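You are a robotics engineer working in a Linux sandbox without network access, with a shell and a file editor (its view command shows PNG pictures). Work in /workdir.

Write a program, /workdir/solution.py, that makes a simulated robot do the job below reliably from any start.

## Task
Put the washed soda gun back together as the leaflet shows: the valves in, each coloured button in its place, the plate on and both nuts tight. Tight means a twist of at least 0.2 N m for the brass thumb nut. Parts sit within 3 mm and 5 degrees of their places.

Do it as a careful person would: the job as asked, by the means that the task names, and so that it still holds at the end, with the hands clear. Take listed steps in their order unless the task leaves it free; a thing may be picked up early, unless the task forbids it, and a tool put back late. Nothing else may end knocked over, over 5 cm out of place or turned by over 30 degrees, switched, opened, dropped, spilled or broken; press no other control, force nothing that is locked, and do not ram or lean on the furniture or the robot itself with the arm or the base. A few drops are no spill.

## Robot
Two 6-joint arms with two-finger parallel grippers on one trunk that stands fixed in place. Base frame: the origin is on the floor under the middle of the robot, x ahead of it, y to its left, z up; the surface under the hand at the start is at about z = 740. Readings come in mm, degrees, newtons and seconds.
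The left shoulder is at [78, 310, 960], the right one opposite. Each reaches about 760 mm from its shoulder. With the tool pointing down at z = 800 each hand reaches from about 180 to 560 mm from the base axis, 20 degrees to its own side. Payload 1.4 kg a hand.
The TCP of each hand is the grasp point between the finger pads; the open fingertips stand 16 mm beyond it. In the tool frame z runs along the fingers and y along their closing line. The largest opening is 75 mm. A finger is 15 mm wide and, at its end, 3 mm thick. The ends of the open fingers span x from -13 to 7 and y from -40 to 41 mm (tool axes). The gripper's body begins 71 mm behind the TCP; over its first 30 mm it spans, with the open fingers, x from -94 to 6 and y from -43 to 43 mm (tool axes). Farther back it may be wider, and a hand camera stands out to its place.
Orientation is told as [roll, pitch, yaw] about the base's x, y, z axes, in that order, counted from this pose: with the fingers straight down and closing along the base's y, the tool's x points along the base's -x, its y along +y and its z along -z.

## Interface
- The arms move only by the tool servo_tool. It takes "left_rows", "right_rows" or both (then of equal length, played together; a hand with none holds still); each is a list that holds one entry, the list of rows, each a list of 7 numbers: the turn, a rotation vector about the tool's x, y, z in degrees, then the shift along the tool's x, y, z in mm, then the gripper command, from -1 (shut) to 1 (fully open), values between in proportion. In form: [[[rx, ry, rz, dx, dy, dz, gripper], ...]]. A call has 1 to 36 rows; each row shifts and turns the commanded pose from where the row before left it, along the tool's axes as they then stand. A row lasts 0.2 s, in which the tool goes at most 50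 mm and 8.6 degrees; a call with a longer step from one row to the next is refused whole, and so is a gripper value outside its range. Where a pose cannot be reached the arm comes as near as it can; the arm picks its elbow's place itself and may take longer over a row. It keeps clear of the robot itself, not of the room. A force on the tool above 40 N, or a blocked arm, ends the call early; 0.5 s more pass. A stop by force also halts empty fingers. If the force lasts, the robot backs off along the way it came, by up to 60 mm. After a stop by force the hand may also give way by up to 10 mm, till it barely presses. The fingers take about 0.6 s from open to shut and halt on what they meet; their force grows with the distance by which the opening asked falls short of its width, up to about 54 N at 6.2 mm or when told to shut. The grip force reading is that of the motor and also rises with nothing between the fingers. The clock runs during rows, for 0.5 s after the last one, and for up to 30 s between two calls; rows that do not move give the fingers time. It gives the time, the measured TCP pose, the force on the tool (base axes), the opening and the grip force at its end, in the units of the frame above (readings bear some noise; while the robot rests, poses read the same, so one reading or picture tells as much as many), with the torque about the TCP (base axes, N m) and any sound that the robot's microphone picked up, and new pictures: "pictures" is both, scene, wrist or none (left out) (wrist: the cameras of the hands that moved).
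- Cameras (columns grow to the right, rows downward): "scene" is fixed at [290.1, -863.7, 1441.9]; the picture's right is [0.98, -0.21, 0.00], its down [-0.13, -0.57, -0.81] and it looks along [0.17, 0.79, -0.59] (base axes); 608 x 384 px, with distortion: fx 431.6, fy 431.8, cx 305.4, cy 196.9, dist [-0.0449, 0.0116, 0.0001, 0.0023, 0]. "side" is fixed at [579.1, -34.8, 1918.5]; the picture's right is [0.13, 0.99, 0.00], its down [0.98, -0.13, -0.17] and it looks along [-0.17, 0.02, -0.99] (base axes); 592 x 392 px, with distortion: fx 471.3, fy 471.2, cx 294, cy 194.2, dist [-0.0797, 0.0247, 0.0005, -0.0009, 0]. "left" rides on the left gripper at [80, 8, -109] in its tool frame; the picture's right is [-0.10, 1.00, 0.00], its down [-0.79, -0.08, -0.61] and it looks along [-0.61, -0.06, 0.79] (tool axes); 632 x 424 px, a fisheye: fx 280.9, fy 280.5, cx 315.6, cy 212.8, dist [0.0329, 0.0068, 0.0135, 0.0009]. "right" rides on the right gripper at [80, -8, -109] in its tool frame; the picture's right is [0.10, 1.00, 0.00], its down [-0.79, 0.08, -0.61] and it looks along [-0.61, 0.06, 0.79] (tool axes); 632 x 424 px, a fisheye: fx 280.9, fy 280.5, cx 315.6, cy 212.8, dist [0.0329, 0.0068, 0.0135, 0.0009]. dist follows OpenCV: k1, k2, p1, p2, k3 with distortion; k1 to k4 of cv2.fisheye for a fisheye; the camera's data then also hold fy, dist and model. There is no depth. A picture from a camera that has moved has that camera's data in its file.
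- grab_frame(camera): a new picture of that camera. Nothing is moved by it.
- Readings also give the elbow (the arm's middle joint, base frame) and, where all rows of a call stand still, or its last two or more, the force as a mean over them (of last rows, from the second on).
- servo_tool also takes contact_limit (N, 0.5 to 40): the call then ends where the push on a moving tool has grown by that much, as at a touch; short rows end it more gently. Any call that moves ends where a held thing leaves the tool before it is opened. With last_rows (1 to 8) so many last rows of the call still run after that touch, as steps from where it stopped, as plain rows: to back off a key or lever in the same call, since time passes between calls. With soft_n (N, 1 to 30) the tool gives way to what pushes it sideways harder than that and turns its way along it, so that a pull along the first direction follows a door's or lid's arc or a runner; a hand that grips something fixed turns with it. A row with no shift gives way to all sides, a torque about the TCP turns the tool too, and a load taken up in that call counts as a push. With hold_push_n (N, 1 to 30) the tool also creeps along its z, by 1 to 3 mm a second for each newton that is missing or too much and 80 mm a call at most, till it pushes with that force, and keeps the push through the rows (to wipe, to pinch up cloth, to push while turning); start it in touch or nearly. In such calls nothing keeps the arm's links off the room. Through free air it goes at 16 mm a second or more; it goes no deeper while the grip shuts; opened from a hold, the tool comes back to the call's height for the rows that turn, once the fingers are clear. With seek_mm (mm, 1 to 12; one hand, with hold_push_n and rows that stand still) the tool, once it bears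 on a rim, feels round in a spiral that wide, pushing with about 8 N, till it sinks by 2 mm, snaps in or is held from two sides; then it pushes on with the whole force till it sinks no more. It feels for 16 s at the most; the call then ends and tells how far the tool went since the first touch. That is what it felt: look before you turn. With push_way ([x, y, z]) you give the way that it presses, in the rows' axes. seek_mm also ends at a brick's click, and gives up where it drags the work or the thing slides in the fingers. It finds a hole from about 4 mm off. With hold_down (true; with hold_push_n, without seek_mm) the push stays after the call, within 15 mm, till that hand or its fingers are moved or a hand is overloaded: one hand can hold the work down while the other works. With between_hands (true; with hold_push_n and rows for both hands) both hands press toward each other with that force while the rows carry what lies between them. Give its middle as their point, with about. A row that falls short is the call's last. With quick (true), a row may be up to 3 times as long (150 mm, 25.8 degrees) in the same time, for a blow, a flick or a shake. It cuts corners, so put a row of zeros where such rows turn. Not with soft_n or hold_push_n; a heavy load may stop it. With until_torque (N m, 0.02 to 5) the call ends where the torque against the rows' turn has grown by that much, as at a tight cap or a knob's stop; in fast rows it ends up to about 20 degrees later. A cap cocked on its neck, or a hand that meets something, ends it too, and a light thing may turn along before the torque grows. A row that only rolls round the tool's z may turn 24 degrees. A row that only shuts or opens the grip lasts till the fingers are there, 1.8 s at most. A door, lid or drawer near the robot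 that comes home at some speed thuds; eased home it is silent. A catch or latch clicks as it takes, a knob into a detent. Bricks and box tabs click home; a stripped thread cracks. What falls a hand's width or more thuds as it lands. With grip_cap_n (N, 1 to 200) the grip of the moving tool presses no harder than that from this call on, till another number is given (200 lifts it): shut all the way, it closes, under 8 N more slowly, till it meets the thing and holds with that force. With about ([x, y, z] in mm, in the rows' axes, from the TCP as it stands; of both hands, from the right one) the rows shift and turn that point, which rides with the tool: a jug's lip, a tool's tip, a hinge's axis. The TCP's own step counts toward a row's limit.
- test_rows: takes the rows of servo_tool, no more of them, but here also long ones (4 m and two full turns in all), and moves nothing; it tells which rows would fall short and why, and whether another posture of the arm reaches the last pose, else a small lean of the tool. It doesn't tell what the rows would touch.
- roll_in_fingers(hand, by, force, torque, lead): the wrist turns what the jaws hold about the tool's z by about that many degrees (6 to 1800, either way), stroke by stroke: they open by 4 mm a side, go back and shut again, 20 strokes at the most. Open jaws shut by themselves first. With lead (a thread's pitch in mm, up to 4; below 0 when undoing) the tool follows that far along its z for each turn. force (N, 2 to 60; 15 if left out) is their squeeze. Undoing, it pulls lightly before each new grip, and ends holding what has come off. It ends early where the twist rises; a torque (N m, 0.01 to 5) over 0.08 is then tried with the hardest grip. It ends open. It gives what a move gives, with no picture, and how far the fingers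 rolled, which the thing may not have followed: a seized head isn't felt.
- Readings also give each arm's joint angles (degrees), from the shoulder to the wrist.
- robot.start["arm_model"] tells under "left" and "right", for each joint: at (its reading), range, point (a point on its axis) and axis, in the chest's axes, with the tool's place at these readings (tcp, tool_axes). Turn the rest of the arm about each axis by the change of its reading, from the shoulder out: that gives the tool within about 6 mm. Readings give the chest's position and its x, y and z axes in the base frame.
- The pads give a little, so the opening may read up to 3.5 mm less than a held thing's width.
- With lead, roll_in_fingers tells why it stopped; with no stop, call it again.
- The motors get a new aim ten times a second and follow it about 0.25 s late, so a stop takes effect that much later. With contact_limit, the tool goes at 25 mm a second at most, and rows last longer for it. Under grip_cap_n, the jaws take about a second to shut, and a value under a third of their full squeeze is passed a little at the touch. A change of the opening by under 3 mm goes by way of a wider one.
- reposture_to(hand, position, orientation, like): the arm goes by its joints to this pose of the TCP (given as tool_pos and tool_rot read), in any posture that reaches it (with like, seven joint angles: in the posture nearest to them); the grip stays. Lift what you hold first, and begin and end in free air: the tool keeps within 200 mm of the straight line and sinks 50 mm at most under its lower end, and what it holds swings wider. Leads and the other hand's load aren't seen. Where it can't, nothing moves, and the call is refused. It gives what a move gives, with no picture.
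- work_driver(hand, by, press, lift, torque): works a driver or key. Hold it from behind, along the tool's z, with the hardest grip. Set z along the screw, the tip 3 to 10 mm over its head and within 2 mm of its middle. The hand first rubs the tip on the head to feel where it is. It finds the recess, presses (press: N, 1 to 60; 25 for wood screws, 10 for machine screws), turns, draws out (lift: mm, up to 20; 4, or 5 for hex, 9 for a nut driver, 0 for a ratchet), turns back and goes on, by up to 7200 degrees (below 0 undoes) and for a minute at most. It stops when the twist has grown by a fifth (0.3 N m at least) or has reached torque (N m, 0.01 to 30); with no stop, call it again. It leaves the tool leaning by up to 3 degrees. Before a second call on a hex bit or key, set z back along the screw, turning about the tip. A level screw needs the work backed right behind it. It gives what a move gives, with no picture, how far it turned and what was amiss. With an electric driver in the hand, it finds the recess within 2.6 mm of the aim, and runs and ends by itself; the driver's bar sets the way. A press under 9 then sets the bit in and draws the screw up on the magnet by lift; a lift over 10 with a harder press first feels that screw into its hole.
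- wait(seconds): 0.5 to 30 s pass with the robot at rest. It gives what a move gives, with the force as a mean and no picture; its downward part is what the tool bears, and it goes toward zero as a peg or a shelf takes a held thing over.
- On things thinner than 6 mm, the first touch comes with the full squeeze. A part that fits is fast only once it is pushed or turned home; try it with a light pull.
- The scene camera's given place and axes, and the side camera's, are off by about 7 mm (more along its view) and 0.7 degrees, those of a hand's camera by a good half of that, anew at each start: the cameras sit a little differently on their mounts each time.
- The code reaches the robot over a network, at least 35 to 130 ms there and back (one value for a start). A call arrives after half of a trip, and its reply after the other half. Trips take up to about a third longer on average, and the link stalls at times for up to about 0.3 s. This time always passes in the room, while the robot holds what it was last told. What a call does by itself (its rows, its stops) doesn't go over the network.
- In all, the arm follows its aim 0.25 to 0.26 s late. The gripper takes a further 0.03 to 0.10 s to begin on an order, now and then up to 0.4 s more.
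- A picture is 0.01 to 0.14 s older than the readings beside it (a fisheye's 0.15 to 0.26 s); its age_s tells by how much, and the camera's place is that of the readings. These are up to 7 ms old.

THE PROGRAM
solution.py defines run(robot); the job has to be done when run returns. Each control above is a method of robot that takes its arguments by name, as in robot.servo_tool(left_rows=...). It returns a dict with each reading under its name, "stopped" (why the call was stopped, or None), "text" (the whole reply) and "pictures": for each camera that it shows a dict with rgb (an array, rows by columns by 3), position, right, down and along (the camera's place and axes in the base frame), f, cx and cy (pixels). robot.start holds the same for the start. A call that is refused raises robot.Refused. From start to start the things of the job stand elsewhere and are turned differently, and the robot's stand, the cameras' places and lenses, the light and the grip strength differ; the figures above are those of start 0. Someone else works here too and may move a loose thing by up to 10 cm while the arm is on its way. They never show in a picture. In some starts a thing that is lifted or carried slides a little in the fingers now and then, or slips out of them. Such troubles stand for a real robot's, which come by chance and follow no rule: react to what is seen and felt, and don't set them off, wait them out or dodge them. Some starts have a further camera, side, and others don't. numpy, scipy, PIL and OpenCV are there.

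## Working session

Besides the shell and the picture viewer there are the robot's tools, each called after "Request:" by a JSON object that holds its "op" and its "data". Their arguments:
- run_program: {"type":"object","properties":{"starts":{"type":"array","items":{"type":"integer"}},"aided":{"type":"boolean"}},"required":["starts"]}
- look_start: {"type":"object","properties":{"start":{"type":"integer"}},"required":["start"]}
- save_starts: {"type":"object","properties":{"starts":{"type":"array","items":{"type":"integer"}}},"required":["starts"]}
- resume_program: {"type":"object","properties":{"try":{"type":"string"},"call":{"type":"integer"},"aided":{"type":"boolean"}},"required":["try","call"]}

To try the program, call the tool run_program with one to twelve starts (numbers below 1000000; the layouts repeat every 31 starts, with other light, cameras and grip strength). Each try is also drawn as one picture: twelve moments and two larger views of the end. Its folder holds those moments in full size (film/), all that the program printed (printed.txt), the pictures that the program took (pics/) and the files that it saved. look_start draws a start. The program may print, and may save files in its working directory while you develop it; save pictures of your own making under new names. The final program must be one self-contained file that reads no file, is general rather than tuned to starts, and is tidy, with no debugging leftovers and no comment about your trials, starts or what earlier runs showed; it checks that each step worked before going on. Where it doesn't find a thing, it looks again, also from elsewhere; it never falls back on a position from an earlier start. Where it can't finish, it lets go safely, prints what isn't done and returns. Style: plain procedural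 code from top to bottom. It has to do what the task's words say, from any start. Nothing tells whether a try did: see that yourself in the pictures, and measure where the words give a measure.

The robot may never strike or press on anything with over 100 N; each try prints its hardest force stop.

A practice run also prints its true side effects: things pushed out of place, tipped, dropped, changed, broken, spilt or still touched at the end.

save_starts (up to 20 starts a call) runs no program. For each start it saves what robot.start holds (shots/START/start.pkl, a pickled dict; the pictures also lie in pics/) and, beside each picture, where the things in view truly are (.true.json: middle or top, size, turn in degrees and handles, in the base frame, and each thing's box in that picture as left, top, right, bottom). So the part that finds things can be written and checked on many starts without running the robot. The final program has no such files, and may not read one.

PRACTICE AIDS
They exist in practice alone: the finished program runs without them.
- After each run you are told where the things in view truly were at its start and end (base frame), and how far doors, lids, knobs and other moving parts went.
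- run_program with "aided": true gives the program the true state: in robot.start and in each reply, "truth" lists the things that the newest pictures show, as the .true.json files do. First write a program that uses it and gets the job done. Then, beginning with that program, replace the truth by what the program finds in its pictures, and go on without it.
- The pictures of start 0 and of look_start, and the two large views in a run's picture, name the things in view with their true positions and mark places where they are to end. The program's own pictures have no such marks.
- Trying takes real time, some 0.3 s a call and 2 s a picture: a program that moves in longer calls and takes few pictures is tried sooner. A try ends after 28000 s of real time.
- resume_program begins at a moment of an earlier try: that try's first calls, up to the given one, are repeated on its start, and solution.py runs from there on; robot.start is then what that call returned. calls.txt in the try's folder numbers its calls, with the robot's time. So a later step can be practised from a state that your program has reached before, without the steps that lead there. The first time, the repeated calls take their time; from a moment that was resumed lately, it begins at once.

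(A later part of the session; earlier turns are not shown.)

Request:
{"op": "run_program", "data": {"starts": [4,15,16,17,52,23,27,29,30,19,25], "aided": true}}

```text
start 4: the program ran to its end; ended at 1429 s after 702 calls; force stops 0; side effects: none; picture: runs/034_start4/film.png
truly, at the start (base frame, mm): soda gun body middle [585.0, 3.0, 805.0], turned -90.0 degrees; gun valve middle [531.0, 313.0, 763.0], turned -58.0 degrees; blue gun button middle [430.0, -154.0, 758.0], turned 66.0 degrees; gun valve middle [515.0, -15.0, 763.0], turned 41.0 degrees; brown gun button middle [371.0, -108.0, 758.0], turned -62.0 degrees; gun valve middle [517.0, 232.0, 763.0], turned 155.0 degrees; yellow gun button middle [531.0, -345.0, 748.0], turned 148.0 degrees; green gun button middle [580.0, -346.0, 748.0], turned 13.0 degrees; gun valve middle [529.0, 362.0, 753.0], turned -175.0 degrees; red gun button middle [707.0, -93.0, 748.0], turned -157.0 degrees; gun valve middle [505.0, 140.0, 763.0], turned -114.0 degrees; orange gun button middle [455.0, -212.0, 758.0], turned -107.0 degrees; button plate middle [450.0, 155.0, 761.0], turned -90.0 degrees; brass thumb nut middle [384.0, -21.0, 761.0], turned -18.0 degrees; brass thumb nut middle [353.0, -169.0, 751.0], turned 121.0 degrees; door lever middle [139.0, 672.0, 1021.0], turned to -0.0 degrees (shut 0.0, open 40.0)
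truly, at the end (base frame, mm): soda gun body middle [379.0, -8.0, 803.0], turned -155.0 degrees; blue gun button middle [433.0, 3.0, 847.0], turned 76.0 degrees; brown gun button middle [407.0, -9.0, 846.0], turned -70.0 degrees; yellow gun button middle [382.0, -21.0, 846.0], turned 179.0 degrees; green gun button middle [421.0, 28.0, 847.0], turned 49.0 degrees; red gun button middle [396.0, 16.0, 846.0], turned -142.0 degrees; orange gun button middle [371.0, 5.0, 846.0], turned -98.0 degrees; button plate middle [402.0, 4.0, 843.0], turned 25.0 degrees; brass thumb nut middle [350.0, -21.0, 855.0], turned -43.0 degrees; brass thumb nut middle [455.0, 27.0, 857.0], turned 112.0 degrees; door lever middle [139.0, 672.0, 1021.0], turned to -0.0 degrees (shut 0.0, open 40.0)
truly, parts that move: door lever turns from 0 (shut) to 40 (open) degrees: -0 at the start, -0 to -0 on the way, -0 at the end
green button: a button is not where it was
done

start 15: the program ran to its end; ended at 1317 s after 659 calls; force stops 0; side effects: none; picture: runs/034_start15/film.png
truly, at the start (base frame, mm): soda gun body middle [535.0, 3.0, 805.0], turned -90.0 degrees; gun valve middle [343.0, 195.0, 763.0], turned -32.0 degrees; blue gun button middle [511.0, -287.0, 758.0], turned 72.0 degrees; gun valve middle [475.0, 291.0, 763.0], turned 70.0 degrees; brown gun button middle [401.0, -290.0, 758.0], turned -37.0 degrees; gun valve middle [346.0, -44.0, 763.0], turned -117.0 degrees; yellow gun button middle [453.0, -64.0, 758.0], turned 39.0 degrees; gun valve middle [511.0, 333.0, 763.0], turned -172.0 degrees; green gun button middle [614.0, -52.0, 758.0], turned 160.0 degrees; gun valve middle [431.0, 20.0, 763.0], turned -116.0 degrees; red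 gun button middle [437.0, -371.0, 748.0], turned -144.0 degrees; gun valve middle [605.0, 236.0, 763.0], turned 169.0 degrees; orange gun button middle [591.0, -362.0, 748.0], turned -14.0 degrees; button plate middle [400.0, 155.0, 761.0], turned -90.0 degrees; brass thumb nut middle [393.0, -212.0, 761.0], turned -179.0 degrees; brass thumb nut middle [313.0, 53.0, 751.0], turned -106.0 degrees
truly, at the end (base frame, mm): soda gun body middle [443.0, -71.0, 805.0], turned -123.0 degrees; blue gun button middle [484.0, -33.0, 847.0], turned 101.0 degrees; brown gun button middle [469.0, -56.0, 847.0], turned -13.0 degrees; yellow gun button middle [453.0, -80.0, 847.0], turned 38.0 degrees; green gun button middle [461.0, -17.0, 847.0], turned 173.0 degrees; red gun button middle [446.0, -41.0, 847.0], turned -95.0 degrees; orange gun button middle [430.0, -64.0, 847.0], turned 31.0 degrees; button plate middle [457.0, -48.0, 844.0], turned -123.0 degrees; brass thumb nut middle [426.0, -97.0, 857.0], turned 162.0 degrees; brass thumb nut middle [490.0, 0.0, 857.0], turned -116.0 degrees; door lever middle [89.0, 672.0, 1021.0], turned to -0.0 degrees (shut 0.0, open 40.0)
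truly, parts that move: door lever turns from 0 (shut) to 40 (open) degrees: -0 at the start, -0 to -0 on the way, -0 at the end
done

start 16: the program ran to its end; ended at 1241 s after 621 calls; force stops 0; side effects: none; picture: runs/034_start16/film.png
truly, at the start (base frame, mm): soda gun body middle [495.0, 74.0, 805.0], turned -74.0 degrees; gun valve middle [362.0, 181.0, 763.0], turned 138.0 degrees; blue gun button middle [429.0, -177.0, 758.0], turned 11.0 degrees; gun valve middle [539.0, 308.0, 753.0], turned -69.0 degrees; brown gun button middle [444.0, -309.0, 748.0], turned 164.0 degrees; gun valve middle [331.0, 55.0, 763.0], turned -14.0 degrees; yellow gun button middle [267.0, -80.0, 758.0], turned 37.0 degrees; gun valve middle [284.0, 34.0, 763.0], turned 40.0 degrees; green gun button middle [314.0, -271.0, 758.0], turned 88.0 degrees; gun valve middle [482.0, 300.0, 763.0], turned -51.0 degrees; red gun button middle [225.0, 13.0, 758.0], turned -176.0 degrees; gun valve middle [305.0, 367.0, 763.0], turned 13.0 degrees; orange gun button middle [497.0, -181.0, 758.0], turned -73.0 degrees; button plate middle [300.0, 205.0, 761.0], turned -90.0 degrees; brass thumb nut middle [372.0, -117.0, 761.0], turned -171.0 degrees; brass thumb nut middle [333.0, -218.0, 761.0], turned 64.0 degrees
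truly, at the end (base frame, mm): soda gun body middle [453.0, 50.0, 805.0], turned -96.0 degrees; gun valve middle [469.0, 76.0, 834.0], turned 128.0 degrees; blue gun button middle [472.0, 103.0, 847.0], turned 73.0 degrees; gun valve middle [438.0, 51.0, 834.0], turned -111.0 degrees; brown gun button middle [468.0, 76.0, 847.0], turned -156.0 degrees; gun valve middle [445.0, 107.0, 834.0], turned -14.0 degrees; yellow gun button middle [467.0, 48.0, 847.0], turned 54.0 degrees; gun valve middle [466.0, 47.0, 834.0], turned 44.0 degrees; green gun button middle [445.0, 107.0, 847.0], turned 88.0 degrees; gun valve middle [441.0, 79.0, 834.0], turned -83.0 degrees; red gun button middle [442.0, 78.0, 847.0], turned -130.0 degrees; gun valve middle [472.0, 103.0, 834.0], turned -53.0 degrees; orange gun button middle [438.0, 51.0, 847.0], turned -27.0 degrees; button plate middle [455.0, 77.0, 844.0], turned -96.0 degrees; brass thumb nut middle [449.0, 19.0, 857.0], turned -179.0 degrees; brass thumb nut middle [462.0, 135.0, 857.0], turned 74.0 degrees
done

start 17: the program ran to its end; ended at 1391 s after 693 calls; force stops 0; side effects: none; picture: runs/034_start17/film.png
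truly, at the start (base frame, mm): soda gun body middle [493.0, -73.0, 805.0], turned -84.0 degrees; gun valve middle [524.0, 264.0, 763.0], turned -153.0 degrees; blue gun button middle [637.0, -82.0, 748.0], turned 179.0 degrees; gun valve middle [587.0, -41.0, 763.0], turned -118.0 degrees; brown gun button middle [413.0, -302.0, 758.0], turned 153.0 degrees; gun valve middle [339.0, -63.0, 763.0], turned 173.0 degrees; yellow gun button middle [585.0, -180.0, 758.0], turned 34.0 degrees; gun valve middle [494.0, 84.0, 763.0], turned 52.0 degrees; green gun button middle [557.0, -242.0, 758.0], turned -77.0 degrees; gun valve middle [524.0, 320.0, 753.0], turned -61.0 degrees; red gun button middle [653.0, -141.0, 748.0], turned -153.0 degrees; gun valve middle [322.0, 134.0, 763.0], turned 91.0 degrees; orange gun button middle [315.0, -209.0, 758.0], turned 30.0 degrees; button plate middle [390.0, 103.0, 761.0], turned -90.0 degrees; brass thumb nut middle [384.0, -8.0, 761.0], turned -76.0 degrees; brass thumb nut middle [414.0, -366.0, 761.0], turned -94.0 degrees
truly, at the end (base frame, mm): soda gun body middle [439.0, -88.0, 805.0], turned -125.0 degrees; gun valve middle [459.0, -34.0, 834.0], turned 166.0 degrees; blue gun button middle [482.0, -51.0, 847.0], turned -162.0 degrees; gun valve middle [427.0, -80.0, 834.0], turned -140.0 degrees; brown gun button middle [466.0, -74.0, 847.0], turned -179.0 degrees; gun valve middle [466.0, -74.0, 834.0], turned 160.0 degrees; yellow gun button middle [450.0, -96.0, 847.0], turned 43.0 degrees; gun valve middle [443.0, -58.0, 834.0], turned 34.0 degrees; green gun button middle [459.0, -35.0, 847.0], turned -52.0 degrees; gun valve middle [450.0, -96.0, 834.0], turned -110.0 degrees; red gun button middle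 [443.0, -58.0, 847.0], turned -118.0 degrees; gun valve middle [482.0, -51.0, 834.0], turned 68.0 degrees; orange gun button middle [428.0, -81.0, 847.0], turned 36.0 degrees; button plate middle [455.0, -65.0, 844.0], turned -125.0 degrees; brass thumb nut middle [421.0, -113.0, 857.0], turned -129.0 degrees; brass thumb nut middle [488.0, -18.0, 857.0], turned -74.0 degrees
done

start 52: the program ran to its end; ended at 2619 s after 1038 calls; force stops 0; side effects: none; picture: runs/034_start52/film.png
truly, at the start (base frame, mm): soda gun body middle [578.0, -72.0, 805.0], turned -89.0 degrees; gun valve middle [492.0, -41.0, 763.0], turned 126.0 degrees; blue gun button middle [599.0, -246.0, 758.0], turned -147.0 degrees; gun valve middle [677.0, 72.0, 745.0], turned 73.0 degrees; brown gun button middle [494.0, -97.0, 758.0], turned -109.0 degrees; gun valve middle [446.0, 188.0, 763.0], turned 95.0 degrees; yellow gun button middle [394.0, -309.0, 758.0], turned 70.0 degrees; gun valve middle [633.0, 139.0, 763.0], turned -139.0 degrees; green gun button middle [653.0, -222.0, 758.0], turned 89.0 degrees; gun valve middle [521.0, 232.0, 763.0], turned 35.0 degrees; red gun button middle [518.0, -295.0, 758.0], turned -59.0 degrees; gun valve middle [514.0, 143.0, 763.0], turned 92.0 degrees; orange gun button middle [386.0, -188.0, 758.0], turned 85.0 degrees; button plate middle [440.0, 77.0, 761.0], turned -89.0 degrees; brass thumb nut middle [724.0, -44.0, 751.0], turned 127.0 degrees; brass thumb nut middle [475.0, -234.0, 761.0], turned -64.0 degrees
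truly, at the end (base frame, mm): soda gun body middle [494.0, -197.0, 805.0], turned 138.0 degrees; gun valve middle [506.0, -226.0, 834.0], turned 35.0 degrees; blue gun button middle [526.0, -245.0, 847.0], turned -146.0 degrees; gun valve middle [503.0, -187.0, 834.0], turned -52.0 degrees; brown gun button middle [506.0, -226.0, 847.0], turned -92.0 degrees; gun valve middle [526.0, -245.0, 834.0], turned -26.0 degrees; yellow gun button middle [485.0, -207.0, 847.0], turned 95.0 degrees; gun valve middle [524.0, -205.0, 834.0], turned 165.0 degrees; green gun button middle [544.0, -224.0, 847.0], turned 69.0 degrees; gun valve middle [485.0, -207.0, 834.0], turned -82.0 degrees; red gun button middle [524.0, -206.0, 847.0], turned -31.0 degrees; gun valve middle [545.0, -224.0, 834.0], turned 87.0 degrees; orange gun button middle [503.0, -187.0, 847.0], turned 85.0 degrees; button plate middle [514.0, -215.0, 844.0], turned 138.0 degrees; brass thumb nut middle [471.0, -177.0, 857.0], turned 106.0 degrees; brass thumb nut middle [558.0, -254.0, 857.0], turned -85.0 degrees
looking the table over: a valve is not where it was
valve 5: a valve is not where it was
valve 5: a valve is out of reach
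valve 6: a valve has not stayed as it was set down
valve 6: the fingers did not shut on the thing as they should
done

start 23: the program ran to its end; ended at 1586 s after 729 calls; force stops 0; side effects: none; picture: runs/034_start23/film.png
truly, at the start (base frame, mm): soda gun body middle [523.0, 85.0, 803.0], turned 134.0 degrees; gun valve middle [539.0, 233.0, 753.0], turned -105.0 degrees; blue gun button middle [353.0, -183.0, 758.0], turned -176.0 degrees; gun valve middle [414.0, 421.0, 753.0], turned -16.0 degrees; brown gun button middle [411.0, -292.0, 748.0], turned -5.0 degrees; gun valve middle [247.0, 82.0, 763.0], turned -169.0 degrees; yellow gun button middle [367.0, 57.0, 758.0], turned -11.0 degrees; gun valve middle [355.0, 400.0, 753.0], turned 36.0 degrees; green gun button middle [363.0, -324.0, 748.0], turned -82.0 degrees; gun valve middle [508.0, 236.0, 763.0], turned 24.0 degrees; red gun button middle [324.0, -231.0, 758.0], turned -140.0 degrees; gun valve middle [543.0, 372.0, 753.0], turned 175.0 degrees; orange gun button middle [200.0, 135.0, 748.0], turned -118.0 degrees; button plate middle [300.0, 205.0, 761.0], turned -90.0 degrees; brass thumb nut middle [472.0, -126.0, 761.0], turned 38.0 degrees; brass thumb nut middle [509.0, -249.0, 761.0], turned -98.0 degrees
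truly, at the end (base frame, mm): soda gun body middle [451.0, 31.0, 805.0], turned 89.0 degrees; blue gun button middle [435.0, -24.0, 847.0], turned -164.0 degrees; gun valve middle [436.0, 32.0, 834.0], turned -67.0 degrees; brown gun button middle [436.0, 3.0, 847.0], turned -34.0 degrees; gun valve middle [435.0, -24.0, 834.0], turned 134.0 degrees; yellow gun button middle [436.0, 32.0, 847.0], turned 59.0 degrees; gun valve middle [436.0, 3.0, 834.0], turned -17.0 degrees; green gun button middle [464.0, -24.0, 847.0], turned -37.0 degrees; red gun button middle [463.0, 3.0, 847.0], turned -128.0 degrees; orange gun button middle [464.0, 31.0, 847.0], turned -68.0 degrees; button plate middle [450.0, 3.0, 844.0], turned -91.0 degrees; brass thumb nut middle [449.0, -55.0, 857.0], turned 32.0 degrees; brass thumb nut middle [451.0, 61.0, 857.0], turned -91.0 degrees; soda gun leaflet middle [657.0, -297.0, 873.0], turned -91.0 degrees; blue parts board middle [369.0, 55.0, 754.0], turned -90.0 degrees
orange button: right hand out of reach, approached as far as the arm can
orange button: right hand out of reach, approached as far as the arm can
done

start 27: the program ran to its end; ended at 1507 s after 717 calls; force stops 0; side effects: none; picture: runs/034_start27/film.png
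truly, at the start (base frame, mm): soda gun body middle [599.0, -76.0, 805.0], turned 86.0 degrees; gun valve middle [638.0, 87.0, 745.0], turned 72.0 degrees; blue gun button middle [356.0, -354.0, 758.0], turned 150.0 degrees; gun valve middle [418.0, -35.0, 763.0], turned 105.0 degrees; brown gun button middle [497.0, -147.0, 758.0], turned -153.0 degrees; gun valve middle [437.0, -202.0, 763.0], turned 159.0 degrees; yellow gun button middle [376.0, -308.0, 758.0], turned 1.0 degrees; gun valve middle [446.0, -105.0, 763.0], turned -31.0 degrees; green gun button middle [380.0, -136.0, 758.0], turned -176.0 degrees; gun valve middle [608.0, 215.0, 763.0], turned -122.0 degrees; red gun button middle [375.0, -407.0, 758.0], turned 48.0 degrees; gun valve middle [453.0, -36.0, 763.0], turned -165.0 degrees; orange gun button middle [540.0, -390.0, 758.0], turned 127.0 degrees; button plate middle [400.0, 55.0, 761.0], turned -90.0 degrees; brass thumb nut middle [324.0, -234.0, 761.0], turned -70.0 degrees; brass thumb nut middle [405.0, -97.0, 761.0], turned 158.0 degrees
truly, at the end (base frame, mm): soda gun body middle [473.0, -132.0, 805.0], turned 51.0 degrees; gun valve middle [484.0, -141.0, 834.0], turned -46.0 degrees; blue gun button middle [427.0, -167.0, 847.0], turned -179.0 degrees; gun valve middle [462.0, -124.0, 834.0], turned 96.0 degrees; brown gun button middle [445.0, -145.0, 847.0], turned -155.0 degrees; yellow gun button middle [462.0, -124.0, 847.0], turned 22.0 degrees; gun valve middle [445.0, -145.0, 834.0], turned -55.0 degrees; green gun button middle [449.0, -184.0, 847.0], turned -136.0 degrees; red gun button middle [466.0, -162.0, 847.0], turned 73.0 degrees; orange gun button middle [484.0, -141.0, 847.0], turned 136.0 degrees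; button plate middle [455.0, -154.0, 844.0], turned -129.0 degrees; brass thumb nut middle [419.0, -199.0, 857.0], turned -109.0 degrees; brass thumb nut middle [492.0, -109.0, 857.0], turned -166.0 degrees; door lever middle [89.0, 572.0, 1021.0], turned to -0.0 degrees (shut 0.0, open 40.0)
truly, parts that move: door lever turns from 0 (shut) to 40 (open) degrees: -0 at the start, -0 to -0 on the way, -0 at the end
done

start 29: the program ran to its end; ended at 360 s after 131 calls; force stops 2, the hardest at 42 N; side effects: sg body on the floor; picture: runs/034_start29/film.png
truly, at the start (base frame, mm): soda gun body middle [547.0, -172.0, 804.0], turned 122.0 degrees; gun valve middle [299.0, 397.0, 763.0], turned 44.0 degrees; blue gun button middle [357.0, 156.0, 758.0], turned 97.0 degrees; gun valve middle [393.0, 44.0, 763.0], turned -176.0 degrees; brown gun button middle [554.0, 215.0, 748.0], turned 52.0 degrees; gun valve middle [410.0, 198.0, 763.0], turned 142.0 degrees; yellow gun button middle [483.0, 93.0, 758.0], turned -97.0 degrees; gun valve middle [422.0, 154.0, 763.0], turned 118.0 degrees; green gun button middle [656.0, 61.0, 758.0], turned 4.0 degrees; gun valve middle [243.0, 98.0, 763.0], turned -78.0 degrees; red gun button middle [386.0, -7.0, 758.0], turned 0.0 degrees; gun valve middle [388.0, 129.0, 763.0], turned 40.0 degrees; orange gun button middle [433.0, 113.0, 758.0], turned -28.0 degrees; button plate middle [279.0, 145.0, 761.0], turned -45.0 degrees; brass thumb nut middle [637.0, 220.0, 751.0], turned 163.0 degrees; brass thumb nut middle [438.0, 15.0, 761.0], turned -39.0 degrees
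truly, at the end (base frame, mm): soda gun body middle [203.0, -183.0, 45.0], turned -144.0 degrees; gun valve middle [299.0, 397.0, 763.0], turned 44.0 degrees; blue gun button middle [357.0, 157.0, 758.0], turned 97.0 degrees; gun valve middle [392.0, 46.0, 763.0], turned -177.0 degrees; brown gun button middle [554.0, 215.0, 748.0], turned 52.0 degrees; gun valve middle [410.0, 198.0, 763.0], turned 142.0 degrees; yellow gun button middle [483.0, 93.0, 758.0], turned -97.0 degrees; gun valve middle [422.0, 154.0, 763.0], turned 117.0 degrees; green gun button middle [656.0, 61.0, 758.0], turned 3.0 degrees; gun valve middle [243.0, 98.0, 763.0], turned -78.0 degrees; red gun button middle [483.0, 198.0, 758.0], turned 27.0 degrees; gun valve middle [388.0, 130.0, 763.0], turned 40.0 degrees; orange gun button middle [432.0, 114.0, 758.0], turned -28.0 degrees; button plate middle [279.0, 145.0, 761.0], turned -45.0 degrees; brass thumb nut middle [637.0, 220.0, 751.0], turned 163.0 degrees; brass thumb nut middle [422.0, 258.0, 761.0], turned 0.0 degrees
looking the table over: the gun is not in sight
valve 1: the gun is not in sight
valve 1: stopped in row 6 (left hand): the force on the tool passed its limit at 42 N (the readings are from after the stop); the commanded pose is now the measured one
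valve 1: stopped in row 6 (left hand): the force on the tool passed its limit at 41 N (the readings are from after the stop); the commanded pose is now the measured one
not done: valve 1, valve 2, valve 3, valve 4, valve 5, valve 6, blue button, brown button, yellow button, green button, red button, orange button, plate, nut 1, tightening nut 1, nut 2, tightening nut 2

start 30: the program ran to its end; ended at 1534 s after 774 calls; force stops 0; side effects: none; picture: runs/034_start30/film.png
truly, at the start (base frame, mm): soda gun body middle [573.0, -36.0, 804.0], turned 167.0 degrees; gun valve middle [594.0, 318.0, 763.0], turned 136.0 degrees; blue gun button middle [429.0, -226.0, 758.0], turned -138.0 degrees; gun valve middle [409.0, 14.0, 763.0], turned 135.0 degrees; brown gun button middle [309.0, -131.0, 748.0], turned 167.0 degrees; gun valve middle [444.0, 292.0, 763.0], turned 92.0 degrees; yellow gun button middle [352.0, -229.0, 758.0], turned 112.0 degrees; gun valve middle [513.0, 88.0, 763.0], turned -125.0 degrees; green gun button middle [322.0, -85.0, 758.0], turned 10.0 degrees; gun valve middle [450.0, 73.0, 763.0], turned 142.0 degrees; red gun button middle [487.0, -142.0, 758.0], turned -9.0 degrees; gun valve middle [516.0, 325.0, 763.0], turned -87.0 degrees; orange gun button middle [385.0, -42.0, 758.0], turned -35.0 degrees; button plate middle [400.0, 155.0, 761.0], turned -90.0 degrees; brass thumb nut middle [632.0, 84.0, 751.0], turned -103.0 degrees; brass thumb nut middle [528.0, -279.0, 761.0], turned -6.0 degrees
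truly, at the end (base frame, mm): soda gun body middle [455.0, -66.0, 805.0], turned 176.0 degrees; gun valve middle [456.0, -52.0, 834.0], turned 96.0 degrees; blue gun button middle [509.0, -85.0, 847.0], turned -129.0 degrees; gun valve middle [509.0, -84.0, 834.0], turned 101.0 degrees; brown gun button middle [482.0, -82.0, 847.0], turned -160.0 degrees; gun valve middle [481.0, -82.0, 834.0], turned 50.0 degrees; yellow gun button middle [454.0, -80.0, 847.0], turned 145.0 degrees; gun valve middle [484.0, -54.0, 834.0], turned -145.0 degrees; green gun button middle [512.0, -57.0, 847.0], turned 0.0 degrees; gun valve middle [454.0, -80.0, 834.0], turned 142.0 degrees; red gun button middle [484.0, -54.0, 847.0], turned -57.0 degrees; gun valve middle [511.0, -57.0, 834.0], turned -117.0 degrees; orange gun button middle [456.0, -52.0, 847.0], turned -31.0 degrees; button plate middle [482.0, -69.0, 844.0], turned 176.0 degrees; brass thumb nut middle [425.0, -64.0, 857.0], turned 175.0 degrees; brass thumb nut middle [540.0, -73.0, 857.0], turned -12.0 degrees
nut 2: a nut is not where it was
nut 2: a nut has not stayed as it was set down
done

start 19: the program ran to its end; ended at 1741 s after 818 calls; force stops 1, the hardest at 40 N; side effects: none; picture: runs/034_start19/film.png
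truly, at the start (base frame, mm): soda gun body middle [628.0, 30.0, 803.0], turned -1.0 degrees; gun valve middle [446.0, 22.0, 763.0], turned -138.0 degrees; blue gun button middle [335.0, -53.0, 758.0], turned 40.0 degrees; gun valve middle [521.0, 113.0, 763.0], turned 65.0 degrees; brown gun button middle [641.0, -96.0, 748.0], turned -40.0 degrees; gun valve middle [584.0, 352.0, 753.0], turned -117.0 degrees; yellow gun button middle [429.0, -315.0, 758.0], turned 144.0 degrees; gun valve middle [594.0, 269.0, 763.0], turned 2.0 degrees; green gun button middle [406.0, -107.0, 758.0], turned 10.0 degrees; gun valve middle [491.0, 363.0, 753.0], turned -132.0 degrees; red gun button middle [641.0, -48.0, 748.0], turned -129.0 degrees; gun valve middle [373.0, 64.0, 763.0], turned -70.0 degrees; orange gun button middle [432.0, -173.0, 758.0], turned -43.0 degrees; button plate middle [400.0, 155.0, 761.0], turned -90.0 degrees; brass thumb nut middle [388.0, -226.0, 761.0], turned 64.0 degrees; brass thumb nut middle [588.0, -336.0, 751.0], turned 170.0 degrees
truly, at the end (base frame, mm): soda gun body middle [472.0, 7.0, 805.0], turned 13.0 degrees; blue gun button middle [414.0, 9.0, 847.0], turned 57.0 degrees; brown gun button middle [441.0, 15.0, 847.0], turned -84.0 degrees; yellow gun button middle [468.0, 21.0, 847.0], turned -179.0 degrees; green gun button middle [421.0, -18.0, 847.0], turned 3.0 degrees; red gun button middle [448.0, -12.0, 847.0], turned -121.0 degrees; orange gun button middle [475.0, -6.0, 847.0], turned -20.0 degrees; button plate middle [444.0, 2.0, 844.0], turned 13.0 degrees; brass thumb nut middle [389.0, -12.0, 857.0], turned 71.0 degrees; brass thumb nut middle [501.0, 14.0, 857.0], turned -171.0 degrees
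truly, parts that move: door lever turns from 0 (shut) to 40 (open) degrees: -0 at the start, -0 to -0 on the way, -0 at the end
looking the table over: stopped in row 6 (left hand): the arm was blocked; the commanded pose is now the measured one
brown button: stopped in row 10 (right hand): the force on the tool passed its limit at 40 N (the readings are from after the stop); the commanded pose is now the measured one
nut 2: a nut is not where it was
done

start 25: the program ran to its end; ended at 1536 s after 744 calls; force stops 0; side effects: none; picture: runs/034_start25/film.png
truly, at the start (base frame, mm): soda gun body middle [645.0, 13.0, 804.0], turned -27.0 degrees; gun valve middle [406.0, 256.0, 763.0], turned 122.0 degrees; blue gun button middle [585.0, -338.0, 748.0], turned 20.0 degrees; gun valve middle [372.0, 174.0, 763.0], turned 112.0 degrees; brown gun button middle [509.0, -136.0, 758.0], turned -82.0 degrees; gun valve middle [660.0, 154.0, 763.0], turned 128.0 degrees; yellow gun button middle [520.0, -380.0, 748.0], turned 20.0 degrees; gun valve middle [521.0, 223.0, 763.0], turned 36.0 degrees; green gun button middle [643.0, -369.0, 748.0], turned -130.0 degrees; gun valve middle [609.0, 339.0, 752.0], turned 28.0 degrees; red gun button middle [471.0, -16.0, 758.0], turned 0.0 degrees; gun valve middle [685.0, 206.0, 753.0], turned 39.0 degrees; orange gun button middle [392.0, 28.0, 758.0], turned 58.0 degrees; button plate middle [450.0, 155.0, 761.0], turned -90.0 degrees; brass thumb nut middle [361.0, -152.0, 751.0], turned 143.0 degrees; brass thumb nut middle [439.0, -273.0, 761.0], turned 170.0 degrees
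truly, at the end (base frame, mm): soda gun body middle [466.0, -5.0, 804.0], turned -3.0 degrees; blue gun button middle [411.0, 13.0, 846.0], turned 125.0 degrees; brown gun button middle [439.0, 11.0, 846.0], turned -68.0 degrees; yellow gun button middle [467.0, 9.0, 846.0], turned 64.0 degrees; green gun button middle [410.0, -15.0, 846.0], turned -88.0 degrees; red gun button middle [437.0, -17.0, 846.0], turned -15.0 degrees; orange gun button middle [465.0, -19.0, 846.0], turned 37.0 degrees; button plate middle [438.0, -3.0, 843.0], turned -3.0 degrees; brass thumb nut middle [380.0, 0.0, 855.0], turned 144.0 degrees; brass thumb nut middle [496.0, -7.0, 857.0], turned 167.0 degrees; door lever middle [139.0, 672.0, 1021.0], turned to -0.0 degrees (shut 0.0, open 40.0)
truly, parts that move: door lever turns from 0 (shut) to 40 (open) degrees: -0 at the start, -0 to -0 on the way, -0 at the end
red button: the fingers did not shut on the thing as they should
done
```

```bash
cd /workdir; cp -r src src_034; grep -vE ' spot |  \. |view|look round|FOUND|lower miss|held|sight|take miss' runs/034_start29/log.txt | cut -c1-220 | head -70
```

```text
25/4 fit gun [0.61 0.42 0.36 0.77 0.42 0.43] [ 559.77 -192.99  837.93] 121.61 ('soda g', [547.0, -172.0, 804.0], 'tilt', 1, 'yaw', 122.0)
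25/4 calibrate [0.75 0.78 0.57] gun [ 560.42 -193.25  837.88] 121.76 [-0.03 -0.   -0.05  1.2   1.36 -1.7   0.96  0.64  0.52  0.02  0.11 -0.  ] [-0.02  0.02  0.02  0.27  0.84 -0.77  0.84 -0.9  -0.16 -0.01 -0.05 -0.  ]
95/9 calibrate [0.71 0.79 0.58] gun [ 560.7  -192.28  837.59] 121.74 [-0.01  0.05  0.07  1.15  1.36 -1.73  0.52  0.79  0.16  0.03  0.07  0.  ] [-0.05  0.07  0.15  0.08  0.96 -0.83 -0.25 -1.14  0.02 -0.09 -0.08 -0.  ]
95/16 fit gun [0.79 0.45 0.44 0.64 0.4  0.46 0.64 0.46 0.4  0.79 0.43 0.45] [ 560.75 -192.3   837.54] 121.74 ('soda g', [547.0, -172.0, 804.0], 'tilt', 1, 'yaw', 122.0)
95/17 calibrate [0.71 0.79 0.58] gun [ 560.83 -192.    837.5 ] 121.74 [ 0.01  0.05  0.06  1.15  1.36 -1.73  0.28  0.95  0.17  0.04  0.07  0.  ] [-0.02  0.07  0.14  0.08  0.97 -0.84 -0.07 -1.09  0.03 -0.09 -0.07 -0.  ]
95/24 gun cost 35.04 barred 0 options 309
95/24 drag 15.0 1 [-155.88   90.      0.  ] to [420.5  -87.93 838.  ] 142.58 blockers 2
95/26 RELAY button [383.41  -4.9  758.38] 0.01 left 312.84 20.0 0 0.06
122/27 set down 1.15 [480.   200.   758.62] 0.57
134/28 RELAY nut [435.67  16.85 760.91] 0.02 left -35.74 15.0 0 0.1
146/29 set down 2.03 [420.   260.   761.12] 1.08
165/30 gun [ 560.43 -192.35  836.21] moved [-0.4  -0.35  0.11] tilt 0.93 0.76
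172/30 pull 0 [15.06 -4.33  2.57] roll -2.18 F [-7.3   4.83 -8.5 ] over [  46.   67.  -29. -117.]
173/30 slack [ 17.84 -19.22   2.63] roll -6.45
175/30 pull -1 [ 37.8  -24.46   4.01] roll -7.3 F [ -8.9    7.51 -11.6 ] over [  39.   57.  -23. -112.]
176/30 slack [30.03 -0.51  6.37] roll 4.05
178/30 pull 1 [36.59 -7.46  6.22] roll 3.95 F [-6.69 -3.12 -9.4 ] over [  24.   36.  -12. -101.]
179/30 slack [ 41.83 -33.74   2.21] roll -5.0
181/30 pull -1 [ 52.46 -33.26   3.95] roll -7.29 F [ -9.95   5.09 -10.3 ] over [  24.   36.  -12. -101.]
183/30 slack [39.3  -3.11  7.29] roll 3.58
184/30 pull 1 [ 48.93 -13.29   6.76] roll 4.43 F [-8.45 -2.47 -8.8 ] over [ 19.  16.  -2. -92.]
186/30 slack [ 53.51 -40.02   2.37] roll -3.94
188/30 pull -1 [ 66.37 -36.64   4.96] roll -6.84 F [-11.05   6.27  -8.6 ] over [ 20.  26.  -7. -97.]
189/30 slack [51.84 -3.02  8.79] roll 3.14
191/30 pull 1 [ 67.6  -15.28   6.73] roll 4.63 F [ -6.89  -1.2  -10.6 ] over [ 18.   5.   3. -87.]
193/30 slack [ 77.7  -39.92   3.54] roll -4.84
194/30 pull -1 [ 90.23 -37.13   5.32] roll -7.1 F [ -7.08   2.91 -11.1 ] over [ 18.   5.   3. -87.]
196/30 pull 0 [112.21 -29.36   4.87] roll -1.37 F [ -4.75  -1.74 -12.9 ] over [ 16. -27.  16. -74.]
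198/30 pull 0 [121.01 -24.01   4.6 ] roll -1.77 F [ -9.28  -0.98 -10.5 ] over [ 15. -48.  24. -66.]
199/30 pull 0 [130.84 -21.62   5.1 ] roll -1.91 F [-11.56   4.46 -10.  ] over [ 15. -58.  28. -62.]
201/30 pull 0 [139.2  -20.32   5.18] roll -2.31 F [-12.09   5.27 -10.  ] over [ 15. -69.  32. -58.]
203/30 pull 0 [148.65 -20.96   4.7 ] roll -2.32 F [ -9.22   3.33 -11.4 ] over [ 15. -69.  32. -58.]
204/30 pull 0 [156.81 -20.08   4.71] roll -2.36 F [-10.5    3.81 -11.1 ] over [ 16. -74.  36. -54.]
206/30 pull 0 [163.55 -17.98   4.73] roll -2.32 F [ -9.75   3.26 -11.4 ] over [ 16. -73.  39. -50.]
208/30 pull 0 [172.35 -16.78   4.63] roll -2.22 F [ -8.93   3.24 -11.  ] over [ 17. -73.  43. -47.]
208/30 dragged [-144.68   94.11    0.  ] of [-155.88   90.      0.  ]
214/30 gun guess [431.49 -88.82 836.21] 140.16 ('soda g', [408.0, -81.0, 805.0], 'tilt', 0, 'yaw', 122.0) None
225/34 fit gun [0.22 0.09 0.1  0.2  0.1  0.11 0.5  0.36 0.29 0.66 0.32 0.28 0.5  0.34 0.28 0.67 0.3  0.28 0.5  0.36 0.29 0.66 0.32 0.28] [ 421.05 -102.09  837.37] 122.32 ('soda g', [408.0, -81.0, 805.0], 'tilt', 0, 'yaw'
232/34 board moved [ 0.36  2.39 -0.02] [-0.   -0.    0.07] 0.66 3
232/36 gun cost 19.12 barred 1 options 140
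232/36 drag 13.23 0 [ -5.18 -19.32   0.  ] to [ 419.4  -119.34  838.  ] 118.28 blockers 0
242/37 gun [ 421.45 -101.74  837.24] moved [ 0.4   0.34 -0.14] tilt 0.98 0.82
249/37 pull 0 [ 16.25 -15.16   0.68] roll -0.86 F [ -8.75   6.02 -12.9 ] over [ 61. -27.   5. -83.]
249/37 dragged [ -8.81 -14.47   0.  ] of [ -5.18 -19.32   0.  ]
256/37 gun guess [ 414.61 -111.09  837.24] 119.45 ('soda g', [406.0, -84.0, 805.0], 'tilt', 0, 'yaw', 120.0) None
266/41 fit gun [0.73 0.11 0.4  0.65 0.1  0.44 0.75 0.5  0.4  0.93 0.45 0.41 0.75 0.51 0.4  0.94 0.45 0.43 0.75 0.5  0.4  0.93 0.45 0.41] [ 418.1  -104.94  837.29] 120.12 ('soda g', [406.0, -84.0, 805.0], 'tilt', 0, 'yaw'
274/41 board moved [-0.21  2.27 -0.02] [-0.01 -0.01  0.01] 0.64 3
274/44 gun cost 19.31 barred 1 options 115
274/44 drag 13.33 0 [ -0. -20.   0.] to [ 420.51 -123.61  838.  ] 117.4 blockers 0
284/45 gun [ 418.54 -105.51  837.38] moved [ 0.44 -0.58  0.09] tilt 0.42 0.82
291/45 pull 0 [ 24.97 -14.74  -0.51] roll 0.73 F [ -4.4    2.82 -12.  ] over [ 69. -18.   5. -82.]
291/45 dragged [ -2.51 -24.97   0.  ] of [ -0. -20.   0.]
298/45 gun guess [ 417.22 -127.3   837.38] 116.65 ('soda g', [203.0, -183.0, 45.0], 'tilt', 143, 'yaw', -144.0) None
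303/49 fit gun [0.09 0.07 0.06 0.07 0.08 0.07 0.28 0.2  0.24 0.25 0.21 0.25 0.08 0.12 0.1  0.08 0.1  0.09 0.11 0.12 0.11 0.18 0.16 0.16] [614.63  43.48 837.82] -49.7 ('soda g', [203.0, -183.0, 45.0], 'tilt', 143, 'yaw', 
316/54 fit gun [0.02 0.01 0.02 0.02 0.02 0.02 0.18 0.12 0.16 0.19 0.12 0.18 0.16 0.13 0.15 0.15 0.14 0.16 0.18 0.12 0.16 0.19 0.12 0.18] [684.99 147.89 837.32] -0.52 ('soda g', [203.0, -183.0, 45.0], 'tilt', 143, 'yaw', 
324/57 fit gun [0.11 0.09 0.14 0.11 0.1  0.14 0.25 0.24 0.22 0.27 0.26 0.21 0.17 0.16 0.19 0.17 0.16 0.19 0.25 0.24 0.22 0.27 0.26 0.21] [707.49 420.12 838.22] 0.09 ('soda g', [203.0, -183.0, 45.0], 'tilt', 143, 'yaw', -
332/61 fit gun [0.13 0.14 0.11 0.16 0.16 0.1  0.14 0.14 0.12 0.12 0.14 0.14 0.18 0.09 0.14 0.15 0.09 0.14 0.1  0.1  0.08 0.13 0.11 0.1 ] [793.99 375.08 837.17] -132.87 ('soda g', [203.0, -183.0, 45.0], 'tilt', 143, 'yaw'
341/65 fit gun [0.11 0.1  0.12 0.15 0.15 0.14 0.21 0.14 0.17 0.22 0.16 0.14 0.13 0.12 0.12 0.14 0.15 0.12 0.21 0.14 0.17 0.22 0.16 0.14] [712.22 556.25 838.7 ] 136.38 ('soda g', [203.0, -183.0, 45.0], 'tilt', 143, 'yaw',
348/69 fit gun [0.21 0.21 0.18 0.18 0.26 0.25 0.25 0.26 0.27 0.21 0.2  0.22 0.27 0.28 0.31 0.2  0.28 0.21 0.29 0.29 0.3  0.23 0.28 0.21] [725.36 547.1  838.42] -43.47 ('soda g', [203.0, -183.0, 45.0], 'tilt', 143, 'yaw',
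354/69 PRINT valve 1: stopped in row 6 (left hand): the force on the tool passed its limit at 42 N (the readings are from after the stop); the commanded pose is now the measured one
357/69 PRINT valve 1: stopped in row 6 (left hand): the force on the tool passed its limit at 41 N (the readings are from after the stop); the commanded pose is now the measured one
360/69 PRINT not done: valve 1, valve 2, valve 3, valve 4, valve 5, valve 6, blue button, brown button, yellow button, green button, red button, orange button, plate, nut 1, tightening nut 1, nut 2, tightening nut 2
```

View /workdir/runs/034_start29/film.png

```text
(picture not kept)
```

```bash
cd /workdir; for s in 19; do grep -n PRINT runs/034_start$s/log.txt | cut -c1-120; done; L=runs/034_start19/log.txt; n=$(grep -n 'arm was blocked' $L | head -1 | cut -d: -f1); sed -n "$((n-22)),$((n+3))p" $L | cut -c1-200; echo; n=$(grep -n 'passed its limit' $L | head -1 | cut -d: -f1); sed -n "$((n-25)),$((n+3))p" $L | cut -c1-220
```

```text
359:349/64 PRINT looking the table over: stopped in row 6 (left hand): the arm was blocked; the commanded pose is now th
909:765/98 PRINT brown button: stopped in row 10 (right hand): the force on the tool passed its limit at 40 N (the readi
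1514:1347/122 PRINT nut 2: a nut is not where it was
1827:1741/132 PRINT done
326/64   . 114 r 11 [ 290.4 -412.8 1018.2] off [-1.4 -2.2 -3.2] F [0.5, 0.7, -0.3] Mz 0.01 w 30.6 
330/64   . 115 l 15 [472.5  81.6 902.1] off [-1.   0.1  5.6] F [-1.4, 0.7, 0.2] Mz 0.0 w 22.5 
330/64   view 58
330/64 gun [531.27  61.52 835.92] moved [-1.48 -1.42  0.34] tilt 0.46 0.66
332/64   . 116 l 9 [471.7  79.6 860.9] off [2.7 0.4 5.6] F [0.5, 0.0, 1.3] Mz -0.01 w 22.5 
332/64 lower miss [0.36 0.6  0.99] had [ 0.1   0.16 -0.01]
333/64   . 117 l 2 [471.6  79.7 860.9] off [2.6 0.4 5.6] F [0.3, 0.7, 2.0] Mz -0.05 w 5.1 
335/64   . 118 l 3 [473.3  80.1 864.1] off [-26.7  15.  -40.9] F [-2.0, 1.7, -7.4] Mz -0.02 w 5.1 
336/64   . 119 l 5 [460.1  50.9 865.7] off [-31.   36.8 -54.6] F [-3.5, 4.5, -11.7] Mz 0.06 w 5.1 
336/64 pull 0 [31.45 31.55  3.77] roll -0.84 F [ -3.44  -3.31 -11.7 ] over [-146. -121.   82.   56.]
338/64   . 120 l 5 [452.3  22.5 865.4] off [-28.5  39.7 -55.2] F [0.2, 3.0, -10.4] Mz -0.02 w 5.0 
338/64 pull 0 [60.86 59.91  3.47] roll -0.7 F [ -2.95  -3.   -10.4 ] over [-131. -118.   74.   62.]
340/64   . 121 l 5 [449.4  -5.6 865.3] off [-21.8  40.7 -55.7] F [-2.7, 5.4, -10.5] Mz 0.11 w 5.1 
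340/64 pull 0 [88.74 85.64  3.41] roll -0.83 F [ -4.52  -5.42 -10.5 ] over [-116. -117.   62.   63.]
341/64   . 122 l 5 [449.6 -27.4 866.1] off [-12.5  46.2 -55.4] F [-0.6, 6.2, -10.7] Mz 0.08 w 5.1 
341/64 pull 0 [109.74 104.73   4.18] roll -1.0 F [ -5.83  -6.23 -10.7 ] over [-107. -116.   51.   61.]
343/64   . 123 l 4 [453.5 -40.1 868.6] off [ -8.5  59.8 -37.1] F [-3.9, 11.5, -6.8] Mz 0.1 w 5.1 
343/64 slack [121.03 114.46   6.67] roll 4.04
344/64   . 124 l 6 [455.7 -50.5 871.4] off [  0.6  59.6 -48.6] F [-0.6, 10.0, -12.1] Mz 0.15 w 5.1 
344/64 pull 1 [130.56 125.15   9.49] roll 5.43 F [ -9.5   -9.93 -12.1 ] over [ -98. -115.   39.   57.]
346/64   . 125 l 4 [434.9 -39.5 865.7] off [  7.6 -39.6  10.4] F [4.1, -8.4, -0.2] Mz 0.01 w 4.8 
346/64 slack [125.33 101.72   3.78] roll -5.61
348/64   . 126 l 6 [435.4 -48.7 863.3] off [-10.5  50.1 -60.8] F [0.7, -1.6, -2.1] Mz 0.01 w 4.8 stopped in row 6 (left hand): the arm was blocked; the commanded pose is now the measured one ('stops s
349/64   . 127 l 0 [435.8 -48.3 862.8] off [-12.9  15.7 -16.3] F [-0.1, -1.0, -1.8] Mz 0.02 w 4.8 take command ('stops so far', 1)
349/64 PRINT looking the table over: stopped in row 6 (left hand): the arm was blocked; the commanded pose is now the measured one
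350/64   . 128 l 2 [435.6 -48.5 863. ] off [ 0.2  0.2 -0.3] F [0.5, 0.0, -0.2] Mz -0.02 w 17.2  ('stops so far', 1)

742/98 lower miss [ 0.78 -2.07  1.34] had [3.59 3.72 4.09]
743/98   . 310 r 2 [622.1 -95.5 760.9] off [-0.5  1.  -1.6] F [3.6, 1.5, 2.0] Mz -0.01 w 28.6  ('stops so far', 1)
743/98   view 141
743/98 sight button [630.2  -97.7  748.16] moved [ 2.72 -0.72 -0.07] tilt 0.01 0.28 reverse 0.06 ('brown ', [641.0, -96.0, 749.0], 'tilt', 1, 'yaw', -40.0)
743/98 take miss [ 3.98 -3.76  2.84]
746/98   . 311 r 10 [626.3 -98.4 761.3] off [-2.2  1.6  1.2] F [-6.8, -2.8, 0.4] Mz 0.01 w 28.6  ('stops so far', 1)
746/98 lower miss [-0.19 -0.79  2.49] had [3.86 3.   4.55]
749/98   . 312 r 10 [623.3 -99.8 759.8] off [-5.2  0.6 -1.1] F [-6.4, -0.7, 0.6] Mz 0.0 w 28.6  ('stops so far', 1)
749/98 lower miss [2.84 0.53 3.91] had [3.79 2.72 5.43]
751/98   . 313 r 10 [626.1 -99.9 762. ] off [-3.4  0.2  0.5] F [1.0, -0.2, 0.0] Mz 0.03 w 28.6  ('stops so far', 1)
751/98 lower miss [0.03 0.67 1.72] had [4.79 2.91 6.  ]
754/98   . 314 r 10 [628.  -99.1 764.1] off [-1.5  0.8  2.6] F [0.1, 1.0, 0.8] Mz -0.01 w 28.6  ('stops so far', 1)
754/98 lower miss [-1.89 -0.14 -0.34] had [4.79 3.14 6.  ]
755/98   . 315 r 2 [624.1 -99.8 759.7] off [-3.9 -0.8 -4.4] F [1.9, 1.4, -0.2] Mz -0.02 w 28.6  ('stops so far', 1)
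755/98   view 142
755/98 sight button [631.72 -97.53 748.09] moved [ 1.52  0.17 -0.07] tilt 0.02 0.35 reverse 0.06 ('brown ', [641.0, -96.0, 748.0], 'tilt', 0, 'yaw', -40.0)
755/98 take miss [3.56 0.78 3.96]
758/98   . 316 r 10 [ 627.  -100.   763.2] off [-3.4 -0.2  1.9] F [-6.1, -1.9, 1.3] Mz 0.01 w 28.6  ('stops so far', 1)
758/98 lower miss [0.64 0.93 0.49] had [4.13 3.09 5.88]
759/98   . 317 r 2 [627.  -99.9 759.4] off [ 0.   0.1 -3.8] F [4.1, 2.2, 1.4] Mz -0.06 w 28.6  ('stops so far', 1)
759/98   view 143
759/98 sight button [631.27 -97.21 747.99] moved [-0.45  0.33 -0.1 ] tilt 0.02 0.35 reverse 0.05 ('brown ', [641.0, -96.0, 748.0], 'tilt', 0, 'yaw', -40.0)
759/98 take miss [0.19 1.17 4.22]
762/98   . 318 r 10 [628.5 -99.3 761.5] off [-1.6 -0.2  0.2] F [-7.1, -2.4, 0.4] Mz 0.0 w 28.6  ('stops so far', 1)
762/98 lower miss [-1.33  0.56  2.06] had [4.36 3.42 6.  ]
764/98   . 319 r 10 [627.8 -98.4 760.6] off [-1.9  0.5 -0.7] F [2.7, 0.2, -0.3] Mz 0.01 w 28.6 stopped in row 10 (right hand): the force on the tool passed its limit at 40 N (the readings are from after the stop); the co
765/98   . 320 r 0 [627.2 -98.3 760.5] off [-16.6  -6.6 -15.2] F [-3.3, -1.5, -0.1] Mz -0.02 w 28.6 take command ('stops so far', '2, the hardest at 40 N')
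765/98 PRINT brown button: stopped in row 10 (right hand): the force on the tool passed its limit at 40 N (the readings are from after the stop); the commanded pose is now the measured one
767/98   . 321 r 5 [634.2 -95.8 815.5] off [0.9 0.3 2.2] F [-4.9, -1.5, 0.1] Mz 0.0 w 28.6  ('stops so far', '2, the hardest at 40 N')
```

```bash
cd /workdir; L=runs/034_start23/log.txt; for n in $(grep -n 'PRINT orange' $L | cut -d: -f1); do sed -n "$((n-8)),$((n+1))p" $L | cut -c1-240; echo; done; grep -E 'FIT orange|RELAY' $L | cut -c1-200
```

```text
640/68 seated 0.59 ('red gu', [464.0, 3.0, 847.0], 'tilt', 0, 'yaw', -129.0) ('soda g', [451.0, 30.0, 805.0], 'tilt', 0, 'yaw', 89.0)
640/69 STEP orange button
640/69 RELAY button [190.38 138.22 748.49] 0.0 right 170.1 45.0 0 11.31
646/69   . 294 r 24 [198.5 138.  809.4] off [0.8 1.1 6.6] F [-1.6, -0.9, -0.4] Mz 0.02 w 28.8 
646/69   view 130
646/69 sight button [182.38 136.99 748.32] moved [-8.   -1.22 -0.16] tilt 0.01 0.54 reverse 0.33 ('orange', [200.0, 135.0, 748.0], 'tilt', 0, 'yaw', -118.0)
648/69   . 295 r 9 [188.6 136.9 797.3] off [-1.6  4.3 40.2] F [0.9, 1.2, -0.7] Mz -0.01 w 28.8 right hand out of reach, approached as far as the arm can ('right hand out of reach, approached as far as the arm can', "row 2 (row 2: the arm wo
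648/69   . 296 r 0 [189.  136.3 797.2] off [ -8.8 -19.5  -3. ] F [0.7, 1.6, -0.7] Mz -0.03 w 28.8 take command
648/69 PRINT orange button: right hand out of reach, approached as far as the arm can
650/69   . 297 r 5 [195.2 148.5 842.4] off [ 0.1 -2.5 -7.3] F [1.7, 2.7, -0.4] Mz -0.01 w 28.8 

775/100 gun cost 1.41 barred 0 options 0
775/100 STEP orange button
775/100 RELAY button [193.51 139.77 748.49] 0.0 right 168.36 45.0 0 12.72
783/100   . 327 r 11 [199.4 138.1 804.8] off [-1.4 -0.2  2. ] F [-2.3, -4.7, 0.7] Mz -0.03 w 29.5 
783/100   view 152
783/100 sight button [184.52 135.71 748.3 ] moved [-8.99 -4.06 -0.19] tilt 0.01 0.43 reverse 0.36 ('orange', [200.0, 135.0, 748.0], 'tilt', 0, 'yaw', -118.0)
784/100   . 328 r 9 [187.7 133.3 795.1] off [-4.9  2.6 39. ] F [0.7, 0.3, -1.3] Mz 0.03 w 29.5 right hand out of reach, approached as far as the arm can ('right hand out of reach, approached as far as the arm can', "row 2 (row 2: the arm wo
785/100   . 329 r 0 [187.8 133.7 794.1] off [ -9.2 -18.6  -4.1] F [0.7, 0.3, 0.9] Mz -0.01 w 29.5 take command
785/100 PRINT orange button: right hand out of reach, approached as far as the arm can
787/100   . 330 r 5 [188.3 133.9 829.4] off [-0.9 -2.6 -9.2] F [0.0, 0.5, -1.0] Mz 0.03 w 29.5 

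100/27 RELAY nut [ 463.98 -123.7   760.85] 0.01 right 25.51 15.0 0 0.08
640/69 RELAY button [190.38 138.22 748.49] 0.0 right 170.1 45.0 0 11.31
775/100 RELAY button [193.51 139.77 748.49] 0.0 right 168.36 45.0 0 12.72
896/119 RELAY button [186.78 138.38 748.56] 0.01 left 3.33 -25.0 0 0.77
931/121 FIT orange_button [361.06 359.47 758.45] left 6.2 15.0 0.09
```

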